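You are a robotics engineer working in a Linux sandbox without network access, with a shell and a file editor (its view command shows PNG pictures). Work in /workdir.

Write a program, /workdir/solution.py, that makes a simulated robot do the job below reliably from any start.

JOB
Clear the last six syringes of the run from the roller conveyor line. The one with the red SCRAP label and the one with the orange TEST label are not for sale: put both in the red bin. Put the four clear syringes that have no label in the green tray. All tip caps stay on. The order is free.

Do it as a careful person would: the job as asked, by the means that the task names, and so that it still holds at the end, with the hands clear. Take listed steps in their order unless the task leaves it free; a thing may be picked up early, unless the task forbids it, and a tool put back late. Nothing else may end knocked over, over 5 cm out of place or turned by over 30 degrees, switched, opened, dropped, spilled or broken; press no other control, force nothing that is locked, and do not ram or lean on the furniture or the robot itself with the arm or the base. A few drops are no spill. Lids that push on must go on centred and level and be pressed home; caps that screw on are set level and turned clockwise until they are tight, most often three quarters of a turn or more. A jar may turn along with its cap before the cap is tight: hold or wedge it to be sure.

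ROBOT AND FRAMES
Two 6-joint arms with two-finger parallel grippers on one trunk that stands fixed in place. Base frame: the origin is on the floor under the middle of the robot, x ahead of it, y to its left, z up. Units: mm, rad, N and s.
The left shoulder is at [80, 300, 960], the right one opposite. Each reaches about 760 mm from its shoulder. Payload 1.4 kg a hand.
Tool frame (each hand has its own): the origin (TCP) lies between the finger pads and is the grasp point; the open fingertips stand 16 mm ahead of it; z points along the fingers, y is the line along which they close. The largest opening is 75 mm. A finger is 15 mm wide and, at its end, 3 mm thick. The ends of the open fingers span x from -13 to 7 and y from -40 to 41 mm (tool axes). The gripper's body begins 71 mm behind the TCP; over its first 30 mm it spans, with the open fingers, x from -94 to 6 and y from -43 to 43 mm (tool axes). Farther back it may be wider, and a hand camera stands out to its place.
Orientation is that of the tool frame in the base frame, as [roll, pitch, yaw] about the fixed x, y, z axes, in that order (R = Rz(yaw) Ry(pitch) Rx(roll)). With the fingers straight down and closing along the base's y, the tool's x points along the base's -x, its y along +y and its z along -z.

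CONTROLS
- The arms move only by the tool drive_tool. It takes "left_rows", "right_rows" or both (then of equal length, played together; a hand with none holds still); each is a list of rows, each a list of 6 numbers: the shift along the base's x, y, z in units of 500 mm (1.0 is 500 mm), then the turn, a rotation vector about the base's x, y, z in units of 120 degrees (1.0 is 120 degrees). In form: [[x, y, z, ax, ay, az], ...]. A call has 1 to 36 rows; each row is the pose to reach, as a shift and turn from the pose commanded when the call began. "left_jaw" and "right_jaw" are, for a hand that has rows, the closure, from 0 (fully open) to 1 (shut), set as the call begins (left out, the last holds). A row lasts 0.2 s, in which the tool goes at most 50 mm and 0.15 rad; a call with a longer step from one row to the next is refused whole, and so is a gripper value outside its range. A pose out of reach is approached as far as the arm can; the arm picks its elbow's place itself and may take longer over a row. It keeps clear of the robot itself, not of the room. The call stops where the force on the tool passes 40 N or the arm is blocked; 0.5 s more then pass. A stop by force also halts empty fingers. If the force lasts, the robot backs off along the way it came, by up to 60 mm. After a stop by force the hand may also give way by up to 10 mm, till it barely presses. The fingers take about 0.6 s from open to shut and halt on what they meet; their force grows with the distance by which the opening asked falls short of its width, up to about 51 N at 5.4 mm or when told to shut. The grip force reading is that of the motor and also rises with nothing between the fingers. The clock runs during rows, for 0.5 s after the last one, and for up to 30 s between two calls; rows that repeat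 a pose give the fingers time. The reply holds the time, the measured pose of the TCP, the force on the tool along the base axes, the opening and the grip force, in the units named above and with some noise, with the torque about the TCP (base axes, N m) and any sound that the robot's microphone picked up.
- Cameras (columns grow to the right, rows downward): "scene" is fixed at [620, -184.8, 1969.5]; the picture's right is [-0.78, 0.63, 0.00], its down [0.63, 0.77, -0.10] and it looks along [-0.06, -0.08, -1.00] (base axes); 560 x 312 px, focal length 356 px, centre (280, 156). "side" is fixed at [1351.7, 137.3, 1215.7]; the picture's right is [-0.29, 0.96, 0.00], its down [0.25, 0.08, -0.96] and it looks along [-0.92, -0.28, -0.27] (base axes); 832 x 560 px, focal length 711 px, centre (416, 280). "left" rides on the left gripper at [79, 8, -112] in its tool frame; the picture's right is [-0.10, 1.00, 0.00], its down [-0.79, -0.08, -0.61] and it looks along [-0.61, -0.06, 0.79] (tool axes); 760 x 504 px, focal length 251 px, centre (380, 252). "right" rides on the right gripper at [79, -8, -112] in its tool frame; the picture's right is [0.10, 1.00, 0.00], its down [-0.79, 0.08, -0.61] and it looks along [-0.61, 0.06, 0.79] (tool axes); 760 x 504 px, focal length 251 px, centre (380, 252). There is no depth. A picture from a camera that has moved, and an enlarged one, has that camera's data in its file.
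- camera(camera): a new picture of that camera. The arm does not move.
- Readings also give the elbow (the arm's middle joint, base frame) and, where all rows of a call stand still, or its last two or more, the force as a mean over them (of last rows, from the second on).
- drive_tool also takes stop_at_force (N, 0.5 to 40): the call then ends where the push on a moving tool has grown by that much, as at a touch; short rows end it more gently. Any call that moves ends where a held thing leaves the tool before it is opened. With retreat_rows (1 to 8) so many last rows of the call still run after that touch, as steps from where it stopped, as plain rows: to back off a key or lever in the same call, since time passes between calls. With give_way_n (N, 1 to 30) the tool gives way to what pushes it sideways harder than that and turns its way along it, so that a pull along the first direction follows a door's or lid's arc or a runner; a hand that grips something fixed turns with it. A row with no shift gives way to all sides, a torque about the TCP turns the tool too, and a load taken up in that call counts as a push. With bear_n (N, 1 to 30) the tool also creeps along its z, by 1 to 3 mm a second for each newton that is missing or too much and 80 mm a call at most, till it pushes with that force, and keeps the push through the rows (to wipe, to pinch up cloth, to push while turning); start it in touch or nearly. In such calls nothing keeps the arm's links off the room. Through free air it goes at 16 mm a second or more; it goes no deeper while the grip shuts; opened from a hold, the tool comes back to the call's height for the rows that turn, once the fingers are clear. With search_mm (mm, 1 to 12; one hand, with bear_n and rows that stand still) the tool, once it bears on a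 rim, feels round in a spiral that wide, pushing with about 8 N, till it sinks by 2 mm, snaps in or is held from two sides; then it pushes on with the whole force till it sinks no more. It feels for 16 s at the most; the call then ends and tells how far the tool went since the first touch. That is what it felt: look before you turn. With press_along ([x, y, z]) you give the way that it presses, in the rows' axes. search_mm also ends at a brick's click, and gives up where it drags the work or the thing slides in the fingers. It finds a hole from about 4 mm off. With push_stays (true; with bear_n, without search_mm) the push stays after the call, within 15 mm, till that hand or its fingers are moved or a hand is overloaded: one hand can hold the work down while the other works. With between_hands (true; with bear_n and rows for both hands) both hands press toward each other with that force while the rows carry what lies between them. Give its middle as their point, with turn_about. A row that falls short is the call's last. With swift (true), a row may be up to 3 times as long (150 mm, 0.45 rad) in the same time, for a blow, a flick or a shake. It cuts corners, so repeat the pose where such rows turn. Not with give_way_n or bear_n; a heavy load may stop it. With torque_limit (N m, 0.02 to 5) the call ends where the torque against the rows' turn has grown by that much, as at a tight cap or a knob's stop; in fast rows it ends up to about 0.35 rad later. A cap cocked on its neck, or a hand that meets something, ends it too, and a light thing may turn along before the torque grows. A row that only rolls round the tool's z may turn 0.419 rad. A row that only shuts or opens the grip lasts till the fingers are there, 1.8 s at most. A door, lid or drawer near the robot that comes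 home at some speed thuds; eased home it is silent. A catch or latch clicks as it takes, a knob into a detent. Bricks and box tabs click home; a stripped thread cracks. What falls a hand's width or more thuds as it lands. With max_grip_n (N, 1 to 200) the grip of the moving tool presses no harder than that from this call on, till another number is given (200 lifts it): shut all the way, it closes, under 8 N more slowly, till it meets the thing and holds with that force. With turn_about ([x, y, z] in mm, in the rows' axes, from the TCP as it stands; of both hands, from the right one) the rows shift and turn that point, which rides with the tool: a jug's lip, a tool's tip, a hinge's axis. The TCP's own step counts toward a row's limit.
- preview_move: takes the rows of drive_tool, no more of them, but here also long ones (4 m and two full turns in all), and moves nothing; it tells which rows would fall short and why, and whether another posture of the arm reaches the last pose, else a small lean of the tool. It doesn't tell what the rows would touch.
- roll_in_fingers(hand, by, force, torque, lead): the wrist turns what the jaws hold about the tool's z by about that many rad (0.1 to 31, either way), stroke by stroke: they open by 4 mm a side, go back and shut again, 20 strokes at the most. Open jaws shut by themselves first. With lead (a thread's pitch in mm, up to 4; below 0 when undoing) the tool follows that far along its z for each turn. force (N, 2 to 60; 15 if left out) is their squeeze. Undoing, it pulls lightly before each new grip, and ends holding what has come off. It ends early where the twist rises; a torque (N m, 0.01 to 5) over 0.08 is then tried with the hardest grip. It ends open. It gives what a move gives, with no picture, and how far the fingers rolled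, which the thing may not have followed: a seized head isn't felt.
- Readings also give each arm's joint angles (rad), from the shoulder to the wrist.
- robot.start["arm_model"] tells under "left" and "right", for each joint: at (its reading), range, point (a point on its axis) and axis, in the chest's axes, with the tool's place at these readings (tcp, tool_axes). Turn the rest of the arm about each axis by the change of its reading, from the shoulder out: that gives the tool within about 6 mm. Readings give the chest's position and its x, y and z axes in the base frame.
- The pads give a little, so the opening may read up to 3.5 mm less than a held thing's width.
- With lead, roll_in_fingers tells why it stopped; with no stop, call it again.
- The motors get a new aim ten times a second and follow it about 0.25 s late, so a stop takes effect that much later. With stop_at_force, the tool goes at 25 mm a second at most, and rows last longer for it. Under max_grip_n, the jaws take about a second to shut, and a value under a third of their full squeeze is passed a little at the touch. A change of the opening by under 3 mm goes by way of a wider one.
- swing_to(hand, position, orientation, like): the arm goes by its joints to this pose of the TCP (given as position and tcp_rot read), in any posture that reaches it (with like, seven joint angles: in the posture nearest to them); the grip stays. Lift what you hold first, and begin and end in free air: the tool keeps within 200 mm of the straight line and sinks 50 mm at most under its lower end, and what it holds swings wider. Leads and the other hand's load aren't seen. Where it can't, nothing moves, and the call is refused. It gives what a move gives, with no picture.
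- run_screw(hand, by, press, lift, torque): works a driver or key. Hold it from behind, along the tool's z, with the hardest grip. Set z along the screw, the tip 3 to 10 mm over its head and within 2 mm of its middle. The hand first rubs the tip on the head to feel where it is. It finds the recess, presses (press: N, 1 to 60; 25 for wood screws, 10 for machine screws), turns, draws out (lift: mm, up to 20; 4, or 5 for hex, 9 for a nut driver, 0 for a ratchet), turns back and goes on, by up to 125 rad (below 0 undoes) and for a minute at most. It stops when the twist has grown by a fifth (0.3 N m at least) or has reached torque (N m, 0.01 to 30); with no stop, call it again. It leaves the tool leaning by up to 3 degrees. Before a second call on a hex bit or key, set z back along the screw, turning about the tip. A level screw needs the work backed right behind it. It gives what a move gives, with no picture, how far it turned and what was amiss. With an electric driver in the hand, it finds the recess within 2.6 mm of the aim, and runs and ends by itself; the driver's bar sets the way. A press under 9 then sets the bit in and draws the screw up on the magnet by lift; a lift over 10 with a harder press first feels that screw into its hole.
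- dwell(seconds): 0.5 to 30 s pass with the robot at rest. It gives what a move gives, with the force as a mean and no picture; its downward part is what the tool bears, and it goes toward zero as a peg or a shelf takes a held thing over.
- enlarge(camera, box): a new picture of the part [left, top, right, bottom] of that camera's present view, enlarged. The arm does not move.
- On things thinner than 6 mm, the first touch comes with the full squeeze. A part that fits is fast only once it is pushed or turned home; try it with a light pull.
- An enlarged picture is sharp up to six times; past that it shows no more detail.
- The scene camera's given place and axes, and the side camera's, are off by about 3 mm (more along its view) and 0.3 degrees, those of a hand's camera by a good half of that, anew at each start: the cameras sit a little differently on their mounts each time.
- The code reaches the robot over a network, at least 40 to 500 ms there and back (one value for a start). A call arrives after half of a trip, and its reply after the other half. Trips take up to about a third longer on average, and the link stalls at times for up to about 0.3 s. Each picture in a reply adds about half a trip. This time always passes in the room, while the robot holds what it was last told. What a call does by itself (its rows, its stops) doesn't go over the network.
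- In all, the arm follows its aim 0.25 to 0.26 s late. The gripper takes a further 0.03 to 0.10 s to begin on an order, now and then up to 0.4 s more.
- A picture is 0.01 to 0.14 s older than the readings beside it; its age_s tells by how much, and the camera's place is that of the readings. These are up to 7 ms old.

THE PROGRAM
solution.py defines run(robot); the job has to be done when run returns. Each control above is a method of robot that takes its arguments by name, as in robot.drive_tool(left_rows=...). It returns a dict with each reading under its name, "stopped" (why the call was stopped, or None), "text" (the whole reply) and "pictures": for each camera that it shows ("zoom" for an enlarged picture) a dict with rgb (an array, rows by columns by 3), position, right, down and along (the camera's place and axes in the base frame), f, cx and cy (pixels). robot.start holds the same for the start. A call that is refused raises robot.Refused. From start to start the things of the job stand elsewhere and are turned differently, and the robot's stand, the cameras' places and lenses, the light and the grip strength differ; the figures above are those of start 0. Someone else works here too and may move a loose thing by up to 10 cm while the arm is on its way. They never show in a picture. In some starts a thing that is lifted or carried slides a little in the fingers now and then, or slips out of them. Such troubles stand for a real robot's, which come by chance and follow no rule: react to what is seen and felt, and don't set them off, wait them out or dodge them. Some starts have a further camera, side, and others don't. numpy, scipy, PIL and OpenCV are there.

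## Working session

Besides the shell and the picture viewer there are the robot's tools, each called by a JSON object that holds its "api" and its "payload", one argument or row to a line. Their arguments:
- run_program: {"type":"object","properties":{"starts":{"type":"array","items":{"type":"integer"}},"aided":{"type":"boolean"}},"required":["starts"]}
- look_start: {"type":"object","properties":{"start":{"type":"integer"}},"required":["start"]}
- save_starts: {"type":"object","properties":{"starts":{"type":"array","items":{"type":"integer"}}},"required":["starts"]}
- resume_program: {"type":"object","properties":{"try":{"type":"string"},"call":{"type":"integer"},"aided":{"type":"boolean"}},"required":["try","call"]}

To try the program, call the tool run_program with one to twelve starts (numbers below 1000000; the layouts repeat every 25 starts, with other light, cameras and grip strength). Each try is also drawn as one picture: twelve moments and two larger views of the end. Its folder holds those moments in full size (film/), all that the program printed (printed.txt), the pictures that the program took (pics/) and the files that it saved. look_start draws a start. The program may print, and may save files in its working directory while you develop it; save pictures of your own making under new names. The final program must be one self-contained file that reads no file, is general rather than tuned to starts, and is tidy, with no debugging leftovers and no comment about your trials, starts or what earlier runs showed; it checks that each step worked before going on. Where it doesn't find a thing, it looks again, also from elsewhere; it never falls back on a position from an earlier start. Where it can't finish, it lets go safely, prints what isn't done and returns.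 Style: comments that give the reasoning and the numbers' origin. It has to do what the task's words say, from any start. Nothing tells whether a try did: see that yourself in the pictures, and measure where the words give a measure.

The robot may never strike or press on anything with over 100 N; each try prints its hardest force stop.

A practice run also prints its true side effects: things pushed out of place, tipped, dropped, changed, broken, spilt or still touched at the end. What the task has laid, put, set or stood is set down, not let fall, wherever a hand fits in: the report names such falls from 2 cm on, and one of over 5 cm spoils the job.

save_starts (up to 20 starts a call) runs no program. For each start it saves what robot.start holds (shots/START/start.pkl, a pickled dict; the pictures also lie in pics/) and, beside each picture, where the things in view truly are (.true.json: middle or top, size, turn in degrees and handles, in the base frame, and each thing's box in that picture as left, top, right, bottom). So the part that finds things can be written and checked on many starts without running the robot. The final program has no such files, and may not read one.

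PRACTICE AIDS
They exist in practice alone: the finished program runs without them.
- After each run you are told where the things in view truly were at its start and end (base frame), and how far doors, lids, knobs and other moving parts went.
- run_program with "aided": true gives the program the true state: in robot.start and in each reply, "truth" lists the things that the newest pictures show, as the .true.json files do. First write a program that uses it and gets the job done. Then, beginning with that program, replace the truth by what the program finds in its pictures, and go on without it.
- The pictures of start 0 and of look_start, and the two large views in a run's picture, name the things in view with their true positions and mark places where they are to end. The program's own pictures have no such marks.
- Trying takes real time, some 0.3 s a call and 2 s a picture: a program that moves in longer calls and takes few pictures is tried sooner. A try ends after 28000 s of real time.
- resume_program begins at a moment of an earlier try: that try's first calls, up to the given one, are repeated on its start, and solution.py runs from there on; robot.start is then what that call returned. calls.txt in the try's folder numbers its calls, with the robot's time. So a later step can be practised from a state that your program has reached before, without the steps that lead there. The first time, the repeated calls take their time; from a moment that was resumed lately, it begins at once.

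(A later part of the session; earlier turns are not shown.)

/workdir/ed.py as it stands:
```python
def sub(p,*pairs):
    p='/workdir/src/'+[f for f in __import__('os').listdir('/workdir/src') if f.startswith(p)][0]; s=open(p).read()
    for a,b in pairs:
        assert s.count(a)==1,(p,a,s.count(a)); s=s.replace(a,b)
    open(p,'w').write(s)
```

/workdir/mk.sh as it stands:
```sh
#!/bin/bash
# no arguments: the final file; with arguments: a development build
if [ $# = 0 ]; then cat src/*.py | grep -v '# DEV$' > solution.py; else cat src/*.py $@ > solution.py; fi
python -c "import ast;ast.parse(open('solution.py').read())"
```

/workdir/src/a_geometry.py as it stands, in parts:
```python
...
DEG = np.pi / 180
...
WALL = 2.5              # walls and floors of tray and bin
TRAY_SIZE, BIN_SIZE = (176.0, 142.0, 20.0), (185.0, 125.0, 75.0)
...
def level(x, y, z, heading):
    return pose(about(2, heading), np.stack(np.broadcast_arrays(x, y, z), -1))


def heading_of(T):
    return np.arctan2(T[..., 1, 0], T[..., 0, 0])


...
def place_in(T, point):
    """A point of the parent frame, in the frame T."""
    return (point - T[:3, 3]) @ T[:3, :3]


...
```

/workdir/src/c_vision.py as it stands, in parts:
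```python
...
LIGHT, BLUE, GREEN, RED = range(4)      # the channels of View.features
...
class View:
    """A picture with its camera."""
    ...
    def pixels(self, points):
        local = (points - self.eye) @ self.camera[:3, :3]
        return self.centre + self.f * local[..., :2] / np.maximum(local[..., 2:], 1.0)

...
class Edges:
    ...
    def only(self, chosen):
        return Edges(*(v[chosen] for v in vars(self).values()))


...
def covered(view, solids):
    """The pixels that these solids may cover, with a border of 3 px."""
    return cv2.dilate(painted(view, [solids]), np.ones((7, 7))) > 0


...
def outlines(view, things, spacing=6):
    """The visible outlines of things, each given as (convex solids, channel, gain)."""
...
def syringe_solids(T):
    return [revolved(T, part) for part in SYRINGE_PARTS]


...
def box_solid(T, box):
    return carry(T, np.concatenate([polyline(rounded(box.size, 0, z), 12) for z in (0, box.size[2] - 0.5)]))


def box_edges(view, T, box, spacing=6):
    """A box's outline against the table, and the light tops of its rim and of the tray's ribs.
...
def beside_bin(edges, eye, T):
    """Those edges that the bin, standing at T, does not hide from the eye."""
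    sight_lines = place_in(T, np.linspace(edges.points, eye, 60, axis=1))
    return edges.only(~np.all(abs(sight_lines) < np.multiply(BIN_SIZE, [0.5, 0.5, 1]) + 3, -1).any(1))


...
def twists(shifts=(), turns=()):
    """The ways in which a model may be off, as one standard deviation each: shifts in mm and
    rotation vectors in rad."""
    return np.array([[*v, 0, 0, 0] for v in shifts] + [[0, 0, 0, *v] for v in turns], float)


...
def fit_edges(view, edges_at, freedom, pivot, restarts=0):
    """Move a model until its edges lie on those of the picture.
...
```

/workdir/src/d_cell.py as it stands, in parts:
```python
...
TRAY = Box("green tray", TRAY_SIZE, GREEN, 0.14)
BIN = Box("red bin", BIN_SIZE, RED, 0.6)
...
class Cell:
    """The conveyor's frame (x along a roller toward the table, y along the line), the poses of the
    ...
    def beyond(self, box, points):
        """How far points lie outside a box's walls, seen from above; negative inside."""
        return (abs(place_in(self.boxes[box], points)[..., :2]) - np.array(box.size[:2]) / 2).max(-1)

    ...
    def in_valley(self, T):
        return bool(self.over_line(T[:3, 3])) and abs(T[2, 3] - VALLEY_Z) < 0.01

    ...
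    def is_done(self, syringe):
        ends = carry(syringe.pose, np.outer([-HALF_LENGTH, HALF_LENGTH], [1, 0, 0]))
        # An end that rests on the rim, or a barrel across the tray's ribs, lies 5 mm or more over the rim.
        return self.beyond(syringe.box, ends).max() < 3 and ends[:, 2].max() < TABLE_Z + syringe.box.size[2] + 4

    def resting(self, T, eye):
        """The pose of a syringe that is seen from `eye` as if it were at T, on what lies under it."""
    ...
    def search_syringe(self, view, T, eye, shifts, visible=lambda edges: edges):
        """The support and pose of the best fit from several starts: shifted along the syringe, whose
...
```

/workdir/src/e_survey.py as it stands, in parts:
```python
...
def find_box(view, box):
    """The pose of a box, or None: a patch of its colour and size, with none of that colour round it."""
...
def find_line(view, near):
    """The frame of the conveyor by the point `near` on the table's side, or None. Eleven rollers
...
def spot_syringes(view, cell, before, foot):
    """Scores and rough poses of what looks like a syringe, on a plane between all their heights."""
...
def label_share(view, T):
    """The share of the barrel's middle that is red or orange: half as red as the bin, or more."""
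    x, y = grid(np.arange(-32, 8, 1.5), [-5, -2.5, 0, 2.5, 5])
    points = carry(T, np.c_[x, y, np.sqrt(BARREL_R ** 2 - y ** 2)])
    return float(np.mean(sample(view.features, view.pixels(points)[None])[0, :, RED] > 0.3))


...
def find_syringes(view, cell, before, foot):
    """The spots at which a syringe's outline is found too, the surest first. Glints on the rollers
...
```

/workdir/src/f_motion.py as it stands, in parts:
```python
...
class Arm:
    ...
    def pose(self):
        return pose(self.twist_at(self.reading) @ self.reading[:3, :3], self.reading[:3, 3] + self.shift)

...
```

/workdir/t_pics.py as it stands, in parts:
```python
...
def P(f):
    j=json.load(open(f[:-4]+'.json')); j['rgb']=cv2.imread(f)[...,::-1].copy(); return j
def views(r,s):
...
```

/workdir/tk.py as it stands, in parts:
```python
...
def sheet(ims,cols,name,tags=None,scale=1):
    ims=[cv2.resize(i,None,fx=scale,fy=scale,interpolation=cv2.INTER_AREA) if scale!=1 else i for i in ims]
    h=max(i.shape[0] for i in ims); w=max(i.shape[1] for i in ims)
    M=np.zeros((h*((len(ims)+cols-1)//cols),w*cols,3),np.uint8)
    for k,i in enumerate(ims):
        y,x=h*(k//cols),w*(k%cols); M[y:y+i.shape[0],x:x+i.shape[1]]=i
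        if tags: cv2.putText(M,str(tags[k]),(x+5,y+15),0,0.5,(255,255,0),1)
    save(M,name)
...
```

View /workdir/view/a.png

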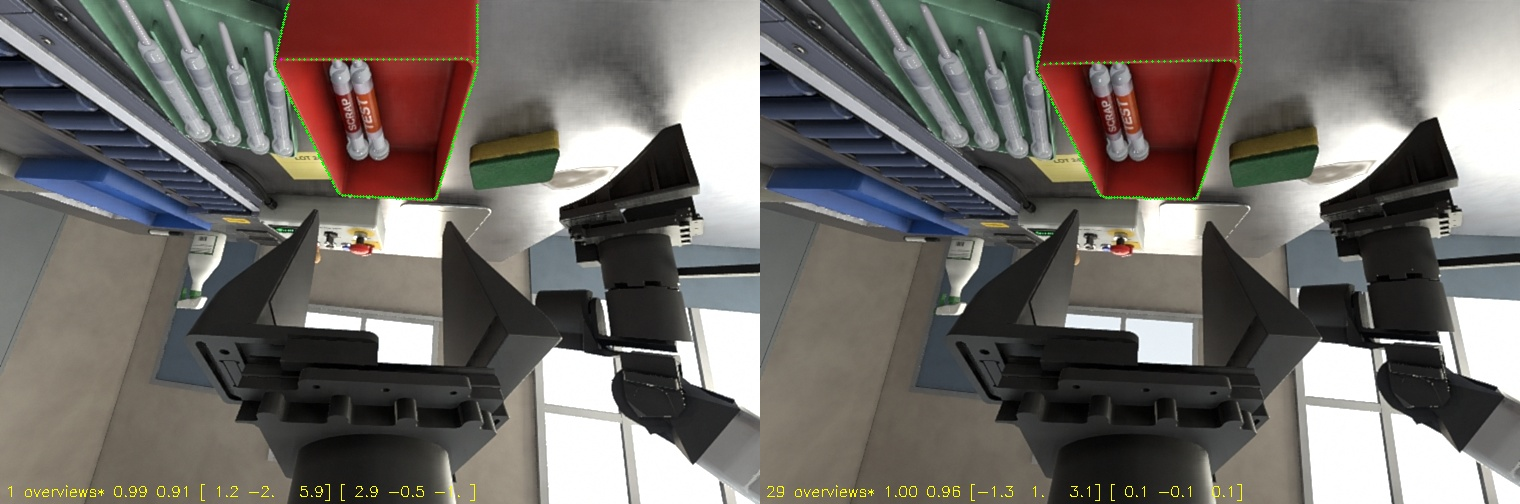

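```bash
cd /workdir && grep -v "search_syringe\|find_box" runs/038_start425/notes.txt | awk '$1>270 && $1<366' | cut -c1-130; cat > t_425.py <<'E'
from t_pics import *
V=list(views('38','425')); print([n for n,v in V])
ims=[]
for n,v in [V[0]]+V[-5:-2]:
    x,y=np.int32(v.pixels(np.array([620,20,880.]))); im=v.rgb.copy()
    e=outlines(v,[(syringe_solids(level(664,59,870,-133*DEG)),LIGHT,1)],5)
    for p in v.pixels(e.points): cv2.circle(im,tuple(np.int32(p.round())),0,(255,255,0),-1)
    ims.append(cv2.resize(im[max(y-150,0):y+150,x-170:x+170],None,fx=1.4,fy=1.4))
sheet(ims,2,'a',tags=[n for n,v in [V[0]]+V[-5:-2]])
E
python3 t_425.py
```

```text
270.3 spot [ 704. -116.  874.] -155 0.86 0.91 L0.00
270.3 spot [659. -25. 873.] -155 0.84 0.89 L0.00
270.3 spot [676. -54. 874.] -155 0.83 0.88 L0.00
270.3 spot [685. -87. 874.] -154 0.82 0.94 L0.00
270.3 spot [ 712. -343.  890.] 135 0.67 0.81 L0.77
270.3 spot [624.  43. 915.] -134 0.51 0.45 L0.13
270.3 spot [ 221. -778.  888.] 49 0.29 0.63 L0.00
270.3 survey 5 [(680.0, -76.0, 25), (568.0, 52.0, 44)]
277.4 spot [ 704. -115.  874.] -155 0.86 0.89 L0.00
277.4 spot [659. -25. 873.] -155 0.84 0.82 L0.00
277.4 spot [676. -56. 880.] -154 0.83 0.90 L0.00
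277.4 spot [685. -87. 874.] -154 0.81 0.94 L0.00
277.4 spot [ 712. -343.  890.] 135 0.67 0.81 L0.77
277.4 spot [624.  43. 915.] -134 0.51 0.45 L0.13
277.4 spot [ 223. -778.  888.] 50 0.28 0.63 L0.00
277.4 survey 5 [(680.0, -76.0, 25), (568.0, 52.0, 44)]
283.8  fit 180 overviews* 0.94 0.79 [ 3.  -2.4 -3.7] [ 0.5  1.3 -0.7]
283.8 spot [ 708. -337.  890.] 135 0.59 0.85 L0.71
283.8 spot [589.  34. 874.] -135 0.51 0.34 L0.59
283.8 spot [674.  55. 870.] 40 0.30 0.97 L0.93
283.8 survey 6 [(680.0, -76.0, 25), (568.0, 52.0, 44)]
283.8 chose 52 -45 yaw 0 roll -5 cost 43
283.8 --- [ 713. -343.  890.] True 7.5
283.8 chose 52 -45 yaw 0 roll -5 cost 43
290.1  fit 197 sight* 0.94 0.63 [ 5.8  4.  -4.7] [ 1.1 -0.1 -0.2]
290.1 grasp [-45. -45.  -5.] 59.0 18.0
293.7  fit 204 sight* 0.90 0.50 [ 0.6  2.3 -0.1] [ 0.1 -0.   0.1]
293.7  fit 205 sight_syringe* 0.85 0.61 [-0.4  0.4  0. ] [0. 0. 0.]
296.9 pressed [ 0.8  0.3 -1.2]
299.1 shut 6.9 [ 0.9  0.1 -1.2]
300.5 release 4 [ 356.  -704.1   20.3] [ 10. -46.   0.] 155.0
305.8  fit 206 sight* 0.91 0.51 [-4.7 -6.1  4.9] [-0.6  1.1  0.5]
307.2 down [1.2 0.4 0. ]
308.4 down [-0.4 -0.2  0.7]
309.6 down [ 0.4  0.4 -0.9]
310.5 down [-0.8 -0.4 -0.4]
314.0 opened 20.8
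321.4 spot [ 704. -116.  874.] -155 0.85 0.92 L0.00
321.4 spot [658. -25. 873.] -156 0.84 0.81 L0.00
321.4 spot [676. -56. 880.] -155 0.83 0.90 L0.00
321.4 spot [685. -87. 874.] -154 0.82 0.92 L0.00
321.4 spot [ 356. -702.  890.] 135 0.77 0.73 L0.79
321.4 spot [624.  43. 915.] -134 0.51 0.45 L0.13
321.4 spot [ 221. -779.  888.] 49 0.29 0.63 L0.00
321.4 survey 5 [(680.0, -76.0, 25), (568.0, 52.0, 44)]
328.7 spot [ 704. -118.  880.] -155 0.85 0.93 L0.00
328.7 spot [659. -25. 873.] -156 0.84 0.75 L0.00
328.7 spot [675. -54. 874.] -155 0.83 0.90 L0.00
328.7 spot [685. -87. 874.] -154 0.82 0.93 L0.00
328.7 spot [ 356. -702.  890.] 135 0.77 0.73 L0.79
328.7 spot [624.  43. 915.] -134 0.51 0.45 L0.13
328.7 spot [ 223. -778.  888.] 50 0.29 0.66 L0.00
328.7 survey 5 [(680.0, -76.0, 25), (568.0, 52.0, 44)]
334.9  fit 207 overviews* 0.97 0.78 [-18.6  -9.1  -3.8] [ 0.8  1.6 -1.5]
334.9 spot [696. -62. 878.] -154 0.64 0.85 L0.00
334.9 spot [683. -32. 874.] -154 0.62 0.85 L0.00
334.9 spot [712. -91. 879.] -155 0.57 0.88 L0.00
334.9 spot [664.  59. 870.] -133 0.53 0.89 L1.00
334.9 spot [561.  19. 913.] -136 0.51 0.39 L0.59
334.9 survey 6 [(680.0, -76.0, 25), (568.0, 52.0, 44)]
334.9 chose 0 -38 yaw 0 roll 0 cost 3
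334.9 --- [ 355. -703.  890.] True 18.0
334.9 chose 0 -38 yaw 0 roll 0 cost 3
346.2  fit 250 sight* 0.96 0.54 [ 0.2 -1.8  0.2] [-0.1 -0.3 -0.4]
346.2 grasp [  9. -37.  -0.] 5.0 105.0
348.6  fit 253 sight* 0.93 0.45 [-2.3  1.3 -0.3] [ 0.1  0.3 -0. ]
348.6  fit 254 sight_syringe* 0.81 0.77 [ 0.9 -1.   0. ] [0. 0. 0.]
352.6 pressed [ 1.9 -0.1  1.1]
354.8 shut 16.8 [ 2.4 -1.4  0.8]
356.4  fit 255 fit_from 1.00 1.00 [-0.2  0.3  0.5] [-0.5 -0.5 -0.2]
356.4 load 1.00 1.00 [ 0.4 -0.1  0.4] [-0.   0.7 -0.2]
356.4 release 8 [583.4  35.9   4.5] [ 18. -38.  24.] 39.0
365.9  fit 256 sight* 1.00 1.00 [ 0.1 -0.1  0.1] [-0.1  0.1  0. ]
365.9  fit 257 fit_from 0.97 0.96 [-0.1 -0.1 -0. ] [ 0.2 -0.2  0.3]
365.9 load 0.97 0.97 [ 0.1  0.  -0.1] [-0.   0.4  0.2]
365.9 release 9 [583.4  35.9   4.5] [ 18. -37.  24.] 36.0
['002_scene.png', '040_scene.png', '078_scene.png', '116_scene.png', '156_scene.png', '188_scene.png', '222_scene.png', '231_scene.png', '262_scene.png', '271_scene.png', '312_scene.png', '321_scene.png']
```

View /workdir/view/a.png

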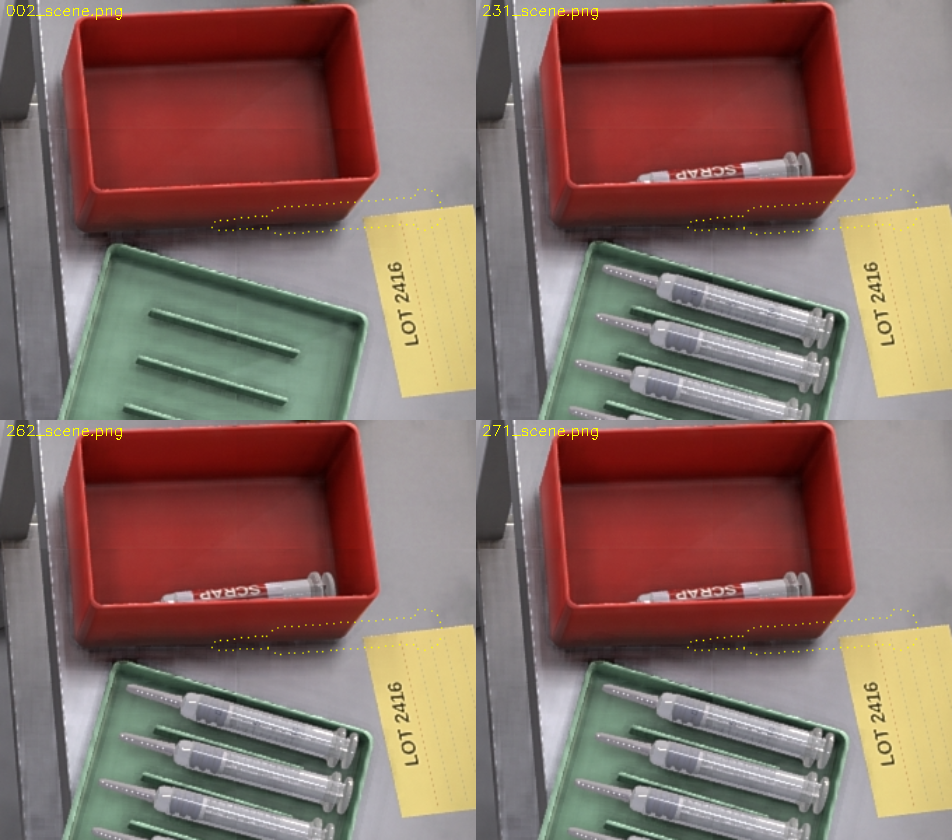

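```bash
cd /workdir && grep -n "beside_bin" src/*.py && python3 - <<'E'
from ed import sub
sub('c',('''def beside_bin(edges, eye, T):
    """Those edges that the bin, standing at T, does not hide from the eye."""
    sight_lines = place_in(T, np.linspace(edges.points, eye, 60, axis=1))
    return edges.only(~np.all(abs(sight_lines) < np.multiply(BIN_SIZE, [0.5, 0.5, 1]) + 3, -1).any(1))
''','''def past_bin(edges, eye, T):
    """Those edges, in or outside the bin at T, whose lines of sight miss its walls by 2 mm."""
    points, eye = place_in(T, edges.points), place_in(T, eye)
    part = np.clip((BIN_SIZE[2] + 2 - points[:, 2]) / np.maximum(eye[2] - points[:, 2], 1), 0, 1)
    below_rim = np.linspace(points, points + part[:, None] * (eye - points), 20, axis=1)
    outside = (abs(below_rim[..., :2]) - np.array(BIN_SIZE[:2]) / 2).max(-1)
    return edges.only((part == 0) | (outside.min(1) > 2) | (outside.max(1) < -WALL - 2))
'''))
sub('h',('beside_bin(edges','past_bin(edges'))
sub('d',('''            if edges and channel == RED:
''','''            if edges and not self.in_valley(T):
                # With less than a third of the outline in view, any straight edge would pass for it.
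                seen = past_bin(edges, view.eye, self.boxes[BIN])
                edges = seen if 3 * len(seen.points) > len(edges.points) else None
            if edges and channel == RED:
'''))
E
cat > t_425.py <<'E'
from t_pics import *
V=list(views('38','425')); foot=np.array([60,-300,919.]); line=None
def show(n,v,c):
    for score,rough in spot_syringes(v,c,None,foot):
        if c.beyond(BIN,rough[:3,3])<10:
            s,T=c.search_syringe(v,rough,v.eye,[0,-16,16,-32,32]); T=c.resting(T,v.eye); print(n,round(score,2),round(s,2),T[:3,3].round(),np.degrees(heading_of(T)).round(),round(label_share(v,T),2))
for n,v in V[-7:]:
    c=Cell(line); c.boxes={b:find_box(v,b) for b in (TRAY,BIN)}
    if line is None: line=c.line=find_line(v,(c.boxes[TRAY][:3,3]+foot)/2)
    show(n,v,c)
for n in ('339','365'):
    v=View(P(f'runs/039_start425/pics/{n}_right.png')); B=c.boxes[BIN]
    fit=fit_edges(v,lambda m:box_edges(v,m@B,BIN),twists(7*np.eye(3),3*DEG*np.eye(3)),v.eye+100*v.camera[:3,2],restarts=16)
    v.camera=np.linalg.inv(fit.move)@v.camera; v.hidden=~covered(v,[box_solid(B,BIN)])
    show(n,v,c)
E
python3 t_425.py
```

```text
src/c_vision.py:192:def beside_bin(edges, eye, T):
src/h_job.py:131:            return edges and beside_bin(edges, view.eye, move @ cell.boxes[BIN])
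188_scene.png 0.58 0.83 [596.  30. 873.] -132.0 0.73
222_scene.png 0.51 0.87 [596.  31. 873.] -133.0 0.7
231_scene.png 0.51 0.9 [596.  31. 873.] -133.0 0.72
262_scene.png 0.51 0.86 [596.  31. 873.] -133.0 0.71
271_scene.png 0.51 0.89 [596.  31. 873.] -133.0 0.7
312_scene.png 0.61 0.67 [583.  41. 873.] -131.0 0.68
321_scene.png 0.61 0.66 [583.  41. 873.] -131.0 0.66
339 0.47 0.67 [581.  37. 873.] -129.0 0.77
339 0.46 0.61 [598.  22. 873.] -134.0 0.71
339 0.15 0.4 [688.  92. 871.] -1.0 0.94
339 0.04 0.37 [570.  45. 873.] 16.0 1.0
365 0.46 0.68 [581.  37. 873.] -129.0 0.76
365 0.46 0.74 [598.  24. 873.] -137.0 0.68
365 0.15 0.6 [597.  29. 945.] 11.0 0.56
365 0.04 0.33 [574.  27. 907.] -156.0 0.33
```

```bash
cd /workdir && nproc && cat > t_reg.py <<'E'
"replay all scene surveys of the given runs; print only what is odd"
import os; os.environ['OMP_NUM_THREADS']=os.environ['OPENBLAS_NUM_THREADS']='1'
from t_pics import *
from multiprocessing import Pool
cv2.setNumThreads(1)
def one(d):
    r,s=d[5:].split('_start'); line=None; foot=np.array([60,-300,919.]); out=[]; n=0; low=[]
    for name,v in views(r,s):
        c=Cell(line); c.boxes={b:find_box(v,b) for b in (TRAY,BIN)}; n+=1
        if any(T is None for T in c.boxes.values()): out.append(name[:3]+' nobox'); continue
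        if line is None: line=c.line=find_line(v,(c.boxes[TRAY][:3,3]+foot)/2)
        S=[]
        for y in find_syringes(v,c,None,foot):
            if not any(map(y.coincides,S)): S.append(y)
        odd=[(y.pose[:3,3].round().tolist(),y.labelled) for y in S if not c.is_done(y) and not c.in_valley(y.pose)]
        if len(S)!=6 or odd or sum(y.labelled for y in S)!=2: out.append((name[:3],len(S),odd))
    return d,n,out
if __name__=='__main__':
    D=[d for r in sys.argv[1:] for d in sorted(glob.glob('runs/%03d_*'%int(r)))]; N=0
    with Pool() as p:
        for d,n,out in p.imap(one,D):
            N+=n
            if out: print(d,n,str(out)[:300],flush=True)
    print('views',N)
E
time python3 t_reg.py 26 30 31 38
```

```text
2
runs/026_start403 13 [('002', 7, [([60.0, -566.0, 898.0], False)]), ('039', 7, [([57.0, -576.0, 898.0], False)]), ('078', 7, [([79.0, -549.0, 900.0], False)]), ('112', 7, [([58.0, -574.0, 898.0], False)]), ('143', 7, [([50.0, -585.0, 898.0], False)]), ('150', 4, []), ('164', 7, [([63.0, -567.0, 898.0], False)]), ('171',
runs/030_start414 8 [('003', 7, [([42.0, -569.0, 898.0], False)]), ('048', 7, [([49.0, -558.0, 898.0], False)]), ('083', 7, [([44.0, -565.0, 898.0], False)]), ('116', 7, [([45.0, -564.0, 898.0], False)]), ('149', 7, [([45.0, -562.0, 898.0], False)]), ('180', 7, [([45.0, -563.0, 898.0], False)]), ('207', 7, [([500.0, -5
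runs/031_start430 25 ['119 nobox', '129 nobox', '149 nobox', '159 nobox', '178 nobox', '188 nobox', '207 nobox', '217 nobox', '236 nobox', '246 nobox', '265 nobox', '275 nobox', '294 nobox', '304 nobox', '323 nobox', '333 nobox', '352 nobox', '362 nobox', '381 nobox', '391 nobox', '409 nobox', '419 nobox']
runs/031_start431 7 [('002', 7, [([42.0, -549.0, 898.0], False)]), ('040', 7, [([34.0, -556.0, 900.0], False)]), ('082', 7, [([63.0, -523.0, 900.0], False)]), ('116', 7, [([33.0, -556.0, 900.0], False)]), ('149', 7, [([16.0, -579.0, 900.0], False)]), ('182', 7, [([63.0, -525.0, 900.0], False)]), ('218', 7, [([63.0, -52
runs/038_start425 12 [('312', 5, []), ('321', 5, [])]
runs/038_start431 7 [('002', 7, [([42.0, -548.0, 898.0], False)]), ('048', 7, [([44.0, -541.0, 900.0], False)]), ('086', 7, [([63.0, -523.0, 900.0], False)]), ('122', 7, [([34.0, -555.0, 900.0], False)]), ('158', 7, [([68.0, -523.0, 900.0], False)]), ('194', 7, [([33.0, -558.0, 900.0], False)]), ('232', 7, [([63.0, -52
views 332
real	7m9.274s
user	13m23.552s
sys	0m28.933s
```

```bash
cd /workdir && ./mk.sh dev.py x_resume.py; cat x_drop.py; echo ------; cat x_move.py
```

```text
# ---- development only: open the fingers at a random moment of a carry
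_play=Arm.play; _carry=Job.carry_to; DROP=dict(on=False,n=0); RND=np.random.default_rng()
def carry_to(s,goal,cell):
    DROP['on']=DROP['n']<2 and RND.random()<0.45
    try: _carry(s,goal,cell)
    finally: DROP['on']=False
def play(s,aims,step=25.0,wait=0,**o):
    if DROP['on'] and len(aims)>4 and (RND.random()<0.35 or not JOB[0].cell.over_line(aims[-1][:3,3]) or not JOB[0].cell.over_line(aims[0][:3,3])):
        k=int(RND.integers(1,len(aims)-1)); DROP['on']=False; DROP['n']+=1
        _play(s,aims[:k],step); note('CALL drop',s.pose[:3,3].round())
        _play(s,aims[k:k+4],step,right_jaw=0.6); _play(s,[s.aim],wait=3,right_jaw=1.0); raise Trouble('dev drop')
    _play(s,aims,step,wait,**o)
Arm.play=play; Job.carry_to=carry_to
------

# ---- development only: make the belief wrong, as if a thing had been moved
_pick=Job.pick; RND=np.random.default_rng(); MOVES=[0]
def pick(s,syr,pinch):
    if MOVES[0]<4 and RND.random()<0.25:
        MOVES[0]+=1; k=RND.choice([-3,-1,1,3]); syr.pose=shifted(syr.pose,s.cell.line[:3,1]*k*PITCH); note('CALL moved syringe',k)
    _pick(s,syr,pinch)
    if MOVES[0]<4 and RND.random()<0.6:
        MOVES[0]+=1; box=s.held.box; T=s.cell.boxes[box]; a=RND.uniform(0,6.28); d=RND.choice([20,34,50,70,100]); h=RND.normal(0,8)*DEG
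        N=level(T[0,3]+d*np.cos(a),T[1,3]+d*np.sin(a),TABLE_Z,heading_of(T)+h); M=N@np.linalg.inv(T)
        for y in s.cell.syringes:
            if s.cell.box_round(y.pose[:3,3]) is box: y.pose=M@y.pose
        s.cell.boxes[box]=N; note('CALL moved',box.name,place_in(T,N[:3,3]).round(),round(h/DEG))
Job.pick=pick
```

{"api": "resume_program", "payload": {
  "try": "038_start425",
  "call": 278,
  "aided": true
}}

```text
start 425: the program ran to its end; ended at 406 s after 23 calls; force stops 0; side effects: none; picture: runs/040_start425/film.png
truly, at the start (base frame, mm): syringe middle [770.0, -316.0, 890.0], turned 45.0 degrees; syringe tray middle [683.0, -89.0, 872.0], turned 115.0 degrees; syringe middle [680.0, -405.0, 890.0], turned 45.0 degrees; syringe middle [634.0, -450.0, 890.0], turned 45.0 degrees; syringe middle [589.0, -495.0, 890.0], turned 45.0 degrees; test syringe middle [722.0, -357.0, 890.0], turned -135.0 degrees; reject bin middle [573.0, 42.0, 897.0], turned 135.0 degrees; scrap syringe middle [542.0, -537.0, 890.0], turned -135.0 degrees; sponge middle [530.0, 219.0, 876.0]; tip cap middle [543.0, -448.0, 891.0], turned 45.0 degrees; tip cap middle [495.0, -490.0, 890.0], turned -135.0 degrees; tip cap middle [587.0, -403.0, 891.0], turned 45.0 degrees; tip cap middle [633.0, -359.0, 891.0], turned 45.0 degrees; tip cap middle [675.0, -311.0, 890.0], turned -135.0 degrees; roller chain middle [641.0, -434.0, 879.0], slid to -0.0 (shut -4.0, open 36.0); syringe plunger middle [604.0, -510.0, 890.0], slid to 0.0 (shut 0.0, open 66.0)
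truly, at the end (base frame, mm): syringe middle [670.0, -31.0, 875.0], turned 115.0 degrees; syringe tray middle [685.0, -85.0, 872.0], turned 115.0 degrees; syringe middle [687.0, -59.0, 876.0], turned 111.0 degrees; syringe middle [697.0, -92.0, 877.0], turned 111.0 degrees; syringe middle [715.0, -121.0, 878.0], turned 115.0 degrees; test syringe middle [593.0, 38.0, 875.0], turned -40.0 degrees; reject bin middle [572.0, 45.0, 897.0], turned 134.0 degrees; scrap syringe middle [609.0, 23.0, 875.0], turned -46.0 degrees; sponge middle [530.0, 219.0, 876.0]; tip cap middle [550.0, -12.0, 872.0], turned -40.0 degrees; tip cap middle [562.0, -24.0, 872.0], turned -46.0 degrees; syringe plunger middle [607.0, 54.0, 876.0], slid to 0.0 (shut 0.0, open 66.0); syringe plunger middle [624.0, 38.0, 876.0], slid to -0.0 (shut 0.0, open 66.0); tip cap middle [610.0, -58.0, 872.0], turned 115.0 degrees; tip cap middle [627.0, -87.0, 873.0], turned 111.0 degrees; tip cap middle [637.0, -121.0, 874.0], turned 110.0 degrees
truly, parts that move: roller chain slides from -4 (shut) to 36 (open) mm: -0 at the start, -0 to -0 on the way, -0 at the end; syringe plunger slides from 0 (shut) to 66 (open) mm: 0 at the start, 0 to 0 on the way, -0 at the end; conveyor emergency stop slides from 0 (shut) to 8 (open) mm: 0 at the start, 0 to 0 on the way, 0 at the end; kitchen scale tare button slides from 0 (shut) to 2 (open) mm: -0 at the start, -0 to -0 on the way, -0 at the end
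Done: 4 of 4 syringes seen in the green tray.
Done: 2 of 2 syringes seen in the red bin.
```

```bash
cd /workdir && ./mk.sh && awk 'length>120' solution.py; grep -n -i "note(\|DEV\|open(\|truth" solution.py; md5sum solution.py; cp solution.py old/final_e.py; cp -r src old/v26; diff old/final_d.py solution.py
```

```text
503:    """The ways in which a model may be off, as one standard deviation each: shifts in mm and
564:            # The search covers 2.5 standard deviations for all but the most mobile edges.
c7b3e148d5bfe06c6aae0c6323d02225  solution.py
462,465c462,468
< def beside_bin(edges, eye, T):
<     """Those edges that the bin, standing at T, does not hide from the eye."""
<     sight_lines = place_in(T, np.linspace(edges.points, eye, 60, axis=1))
<     return edges.only(~np.all(abs(sight_lines) < np.multiply(BIN_SIZE, [0.5, 0.5, 1]) + 3, -1).any(1))
---
> def past_bin(edges, eye, T):
>     """Those edges, in or outside the bin at T, whose lines of sight miss its walls by 2 mm."""
>     points, eye = place_in(T, edges.points), place_in(T, eye)
>     part = np.clip((BIN_SIZE[2] + 2 - points[:, 2]) / np.maximum(eye[2] - points[:, 2], 1), 0, 1)
>     below_rim = np.linspace(points, points + part[:, None] * (eye - points), 20, axis=1)
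>     outside = (abs(below_rim[..., :2]) - np.array(BIN_SIZE[:2]) / 2).max(-1)
>     return edges.only((part == 0) | (outside.min(1) > 2) | (outside.max(1) < -WALL - 2))
728a732,735
>             if edges and not self.in_valley(T):
>                 # With less than a third of the outline in view, any straight edge would pass for it.
>                 seen = past_bin(edges, view.eye, self.boxes[BIN])
>                 edges = seen if 3 * len(seen.points) > len(edges.points) else None
1050a1058,1063
>     def let_loose(self, opening):
>         """Open the fingers, then bring them back by 3.5 mm, though not onto a barrel. Within a lane
>         of the tray they open only to about 24.5 mm; left wedged there, they would lift the tray."""
>         self.grip(opening)
>         self.grip(max(self.width - 3.5, 2 * BARREL_R + 0.5))
> 
1225,1226c1238,1239
<     # Only the promising poses are worth the test of the whole hand. The fingertips must stay over
<     # the tray's ribs: opened within a lane, they would wedge there and lift the tray.
---
>     # Only the promising poses are worth the test of the whole hand. By that test the fingertips
>     # stay over the tray's ribs, since a lane has little room for them to open.
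1302a1316,1322
>     def hand_view(self, offset, z):
>         arm = self.arm
>         arm.travel(self.folded(offset, z, -10 * DEG), [], right_jaw=0.0)
>         view = arm.look()
>         view.hidden = covered(view, arm.reach.solids(arm.pose)[:3] + hand_solids(arm.pose, arm.width))
>         return view
> 
1305c1325,1326
<         If the scene camera does not show all, the hand's camera looks from three bearings."""
---
>         If the scene camera does not show all, the hand's camera looks into the bin, whose walls
>         hide part of its floor, and then at everything else from three bearings."""
1314a1336,1342
>         if self.cell.complete:
>             # With the hand 70 mm short of the bin's middle, all of its floor shows past the fingers.
>             way = (self.cell.boxes[BIN][:3, 3] - arm.reach.foot)[:2]
>             view = self.hand_view(unit(way) * min(np.linalg.norm(way) - 70, 560), 1040)
>             if self.locate_hand(view, BIN, 7, 3):
>                 view.hidden |= ~covered(view, [box_solid(self.cell.boxes[BIN], BIN)])
>                 yield view, False
1316,1318c1344
<             offset = 330 * np.array([np.cos(bearing), np.sin(bearing)])
<             arm.travel(self.folded(offset, 1080, -10 * DEG), [], right_jaw=0.0)
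<             view = arm.look()
---
>             view = self.hand_view(330 * np.array([np.cos(bearing), np.sin(bearing)]), 1080)
1321c1347
<             view.hidden = covered(view, arm.reach.solids(arm.pose)[:3] + hand_solids(arm.pose, arm.width))
---
>                 view.hidden |= covered(view, [box_solid(self.cell.boxes[BIN], BIN)])
1384c1410
<             return edges and beside_bin(edges, view.eye, move @ cell.boxes[BIN])
---
>             return edges and past_bin(edges, view.eye, move @ cell.boxes[BIN])
1558,1561c1584
<         arm.grip(LET_GO_OPENING)
<         if arm.width < LET_GO_OPENING - 1.2:
<             # Something holds the fingers from outside, and would be lifted along.
<             arm.grip(arm.width - 3.2)
---
>         arm.let_loose(LET_GO_OPENING)
1633c1656
<             self.arm.grip(max(self.arm.width + 8, LET_GO_OPENING))
---
>             self.arm.let_loose(max(self.arm.width + 8, LET_GO_OPENING))
```

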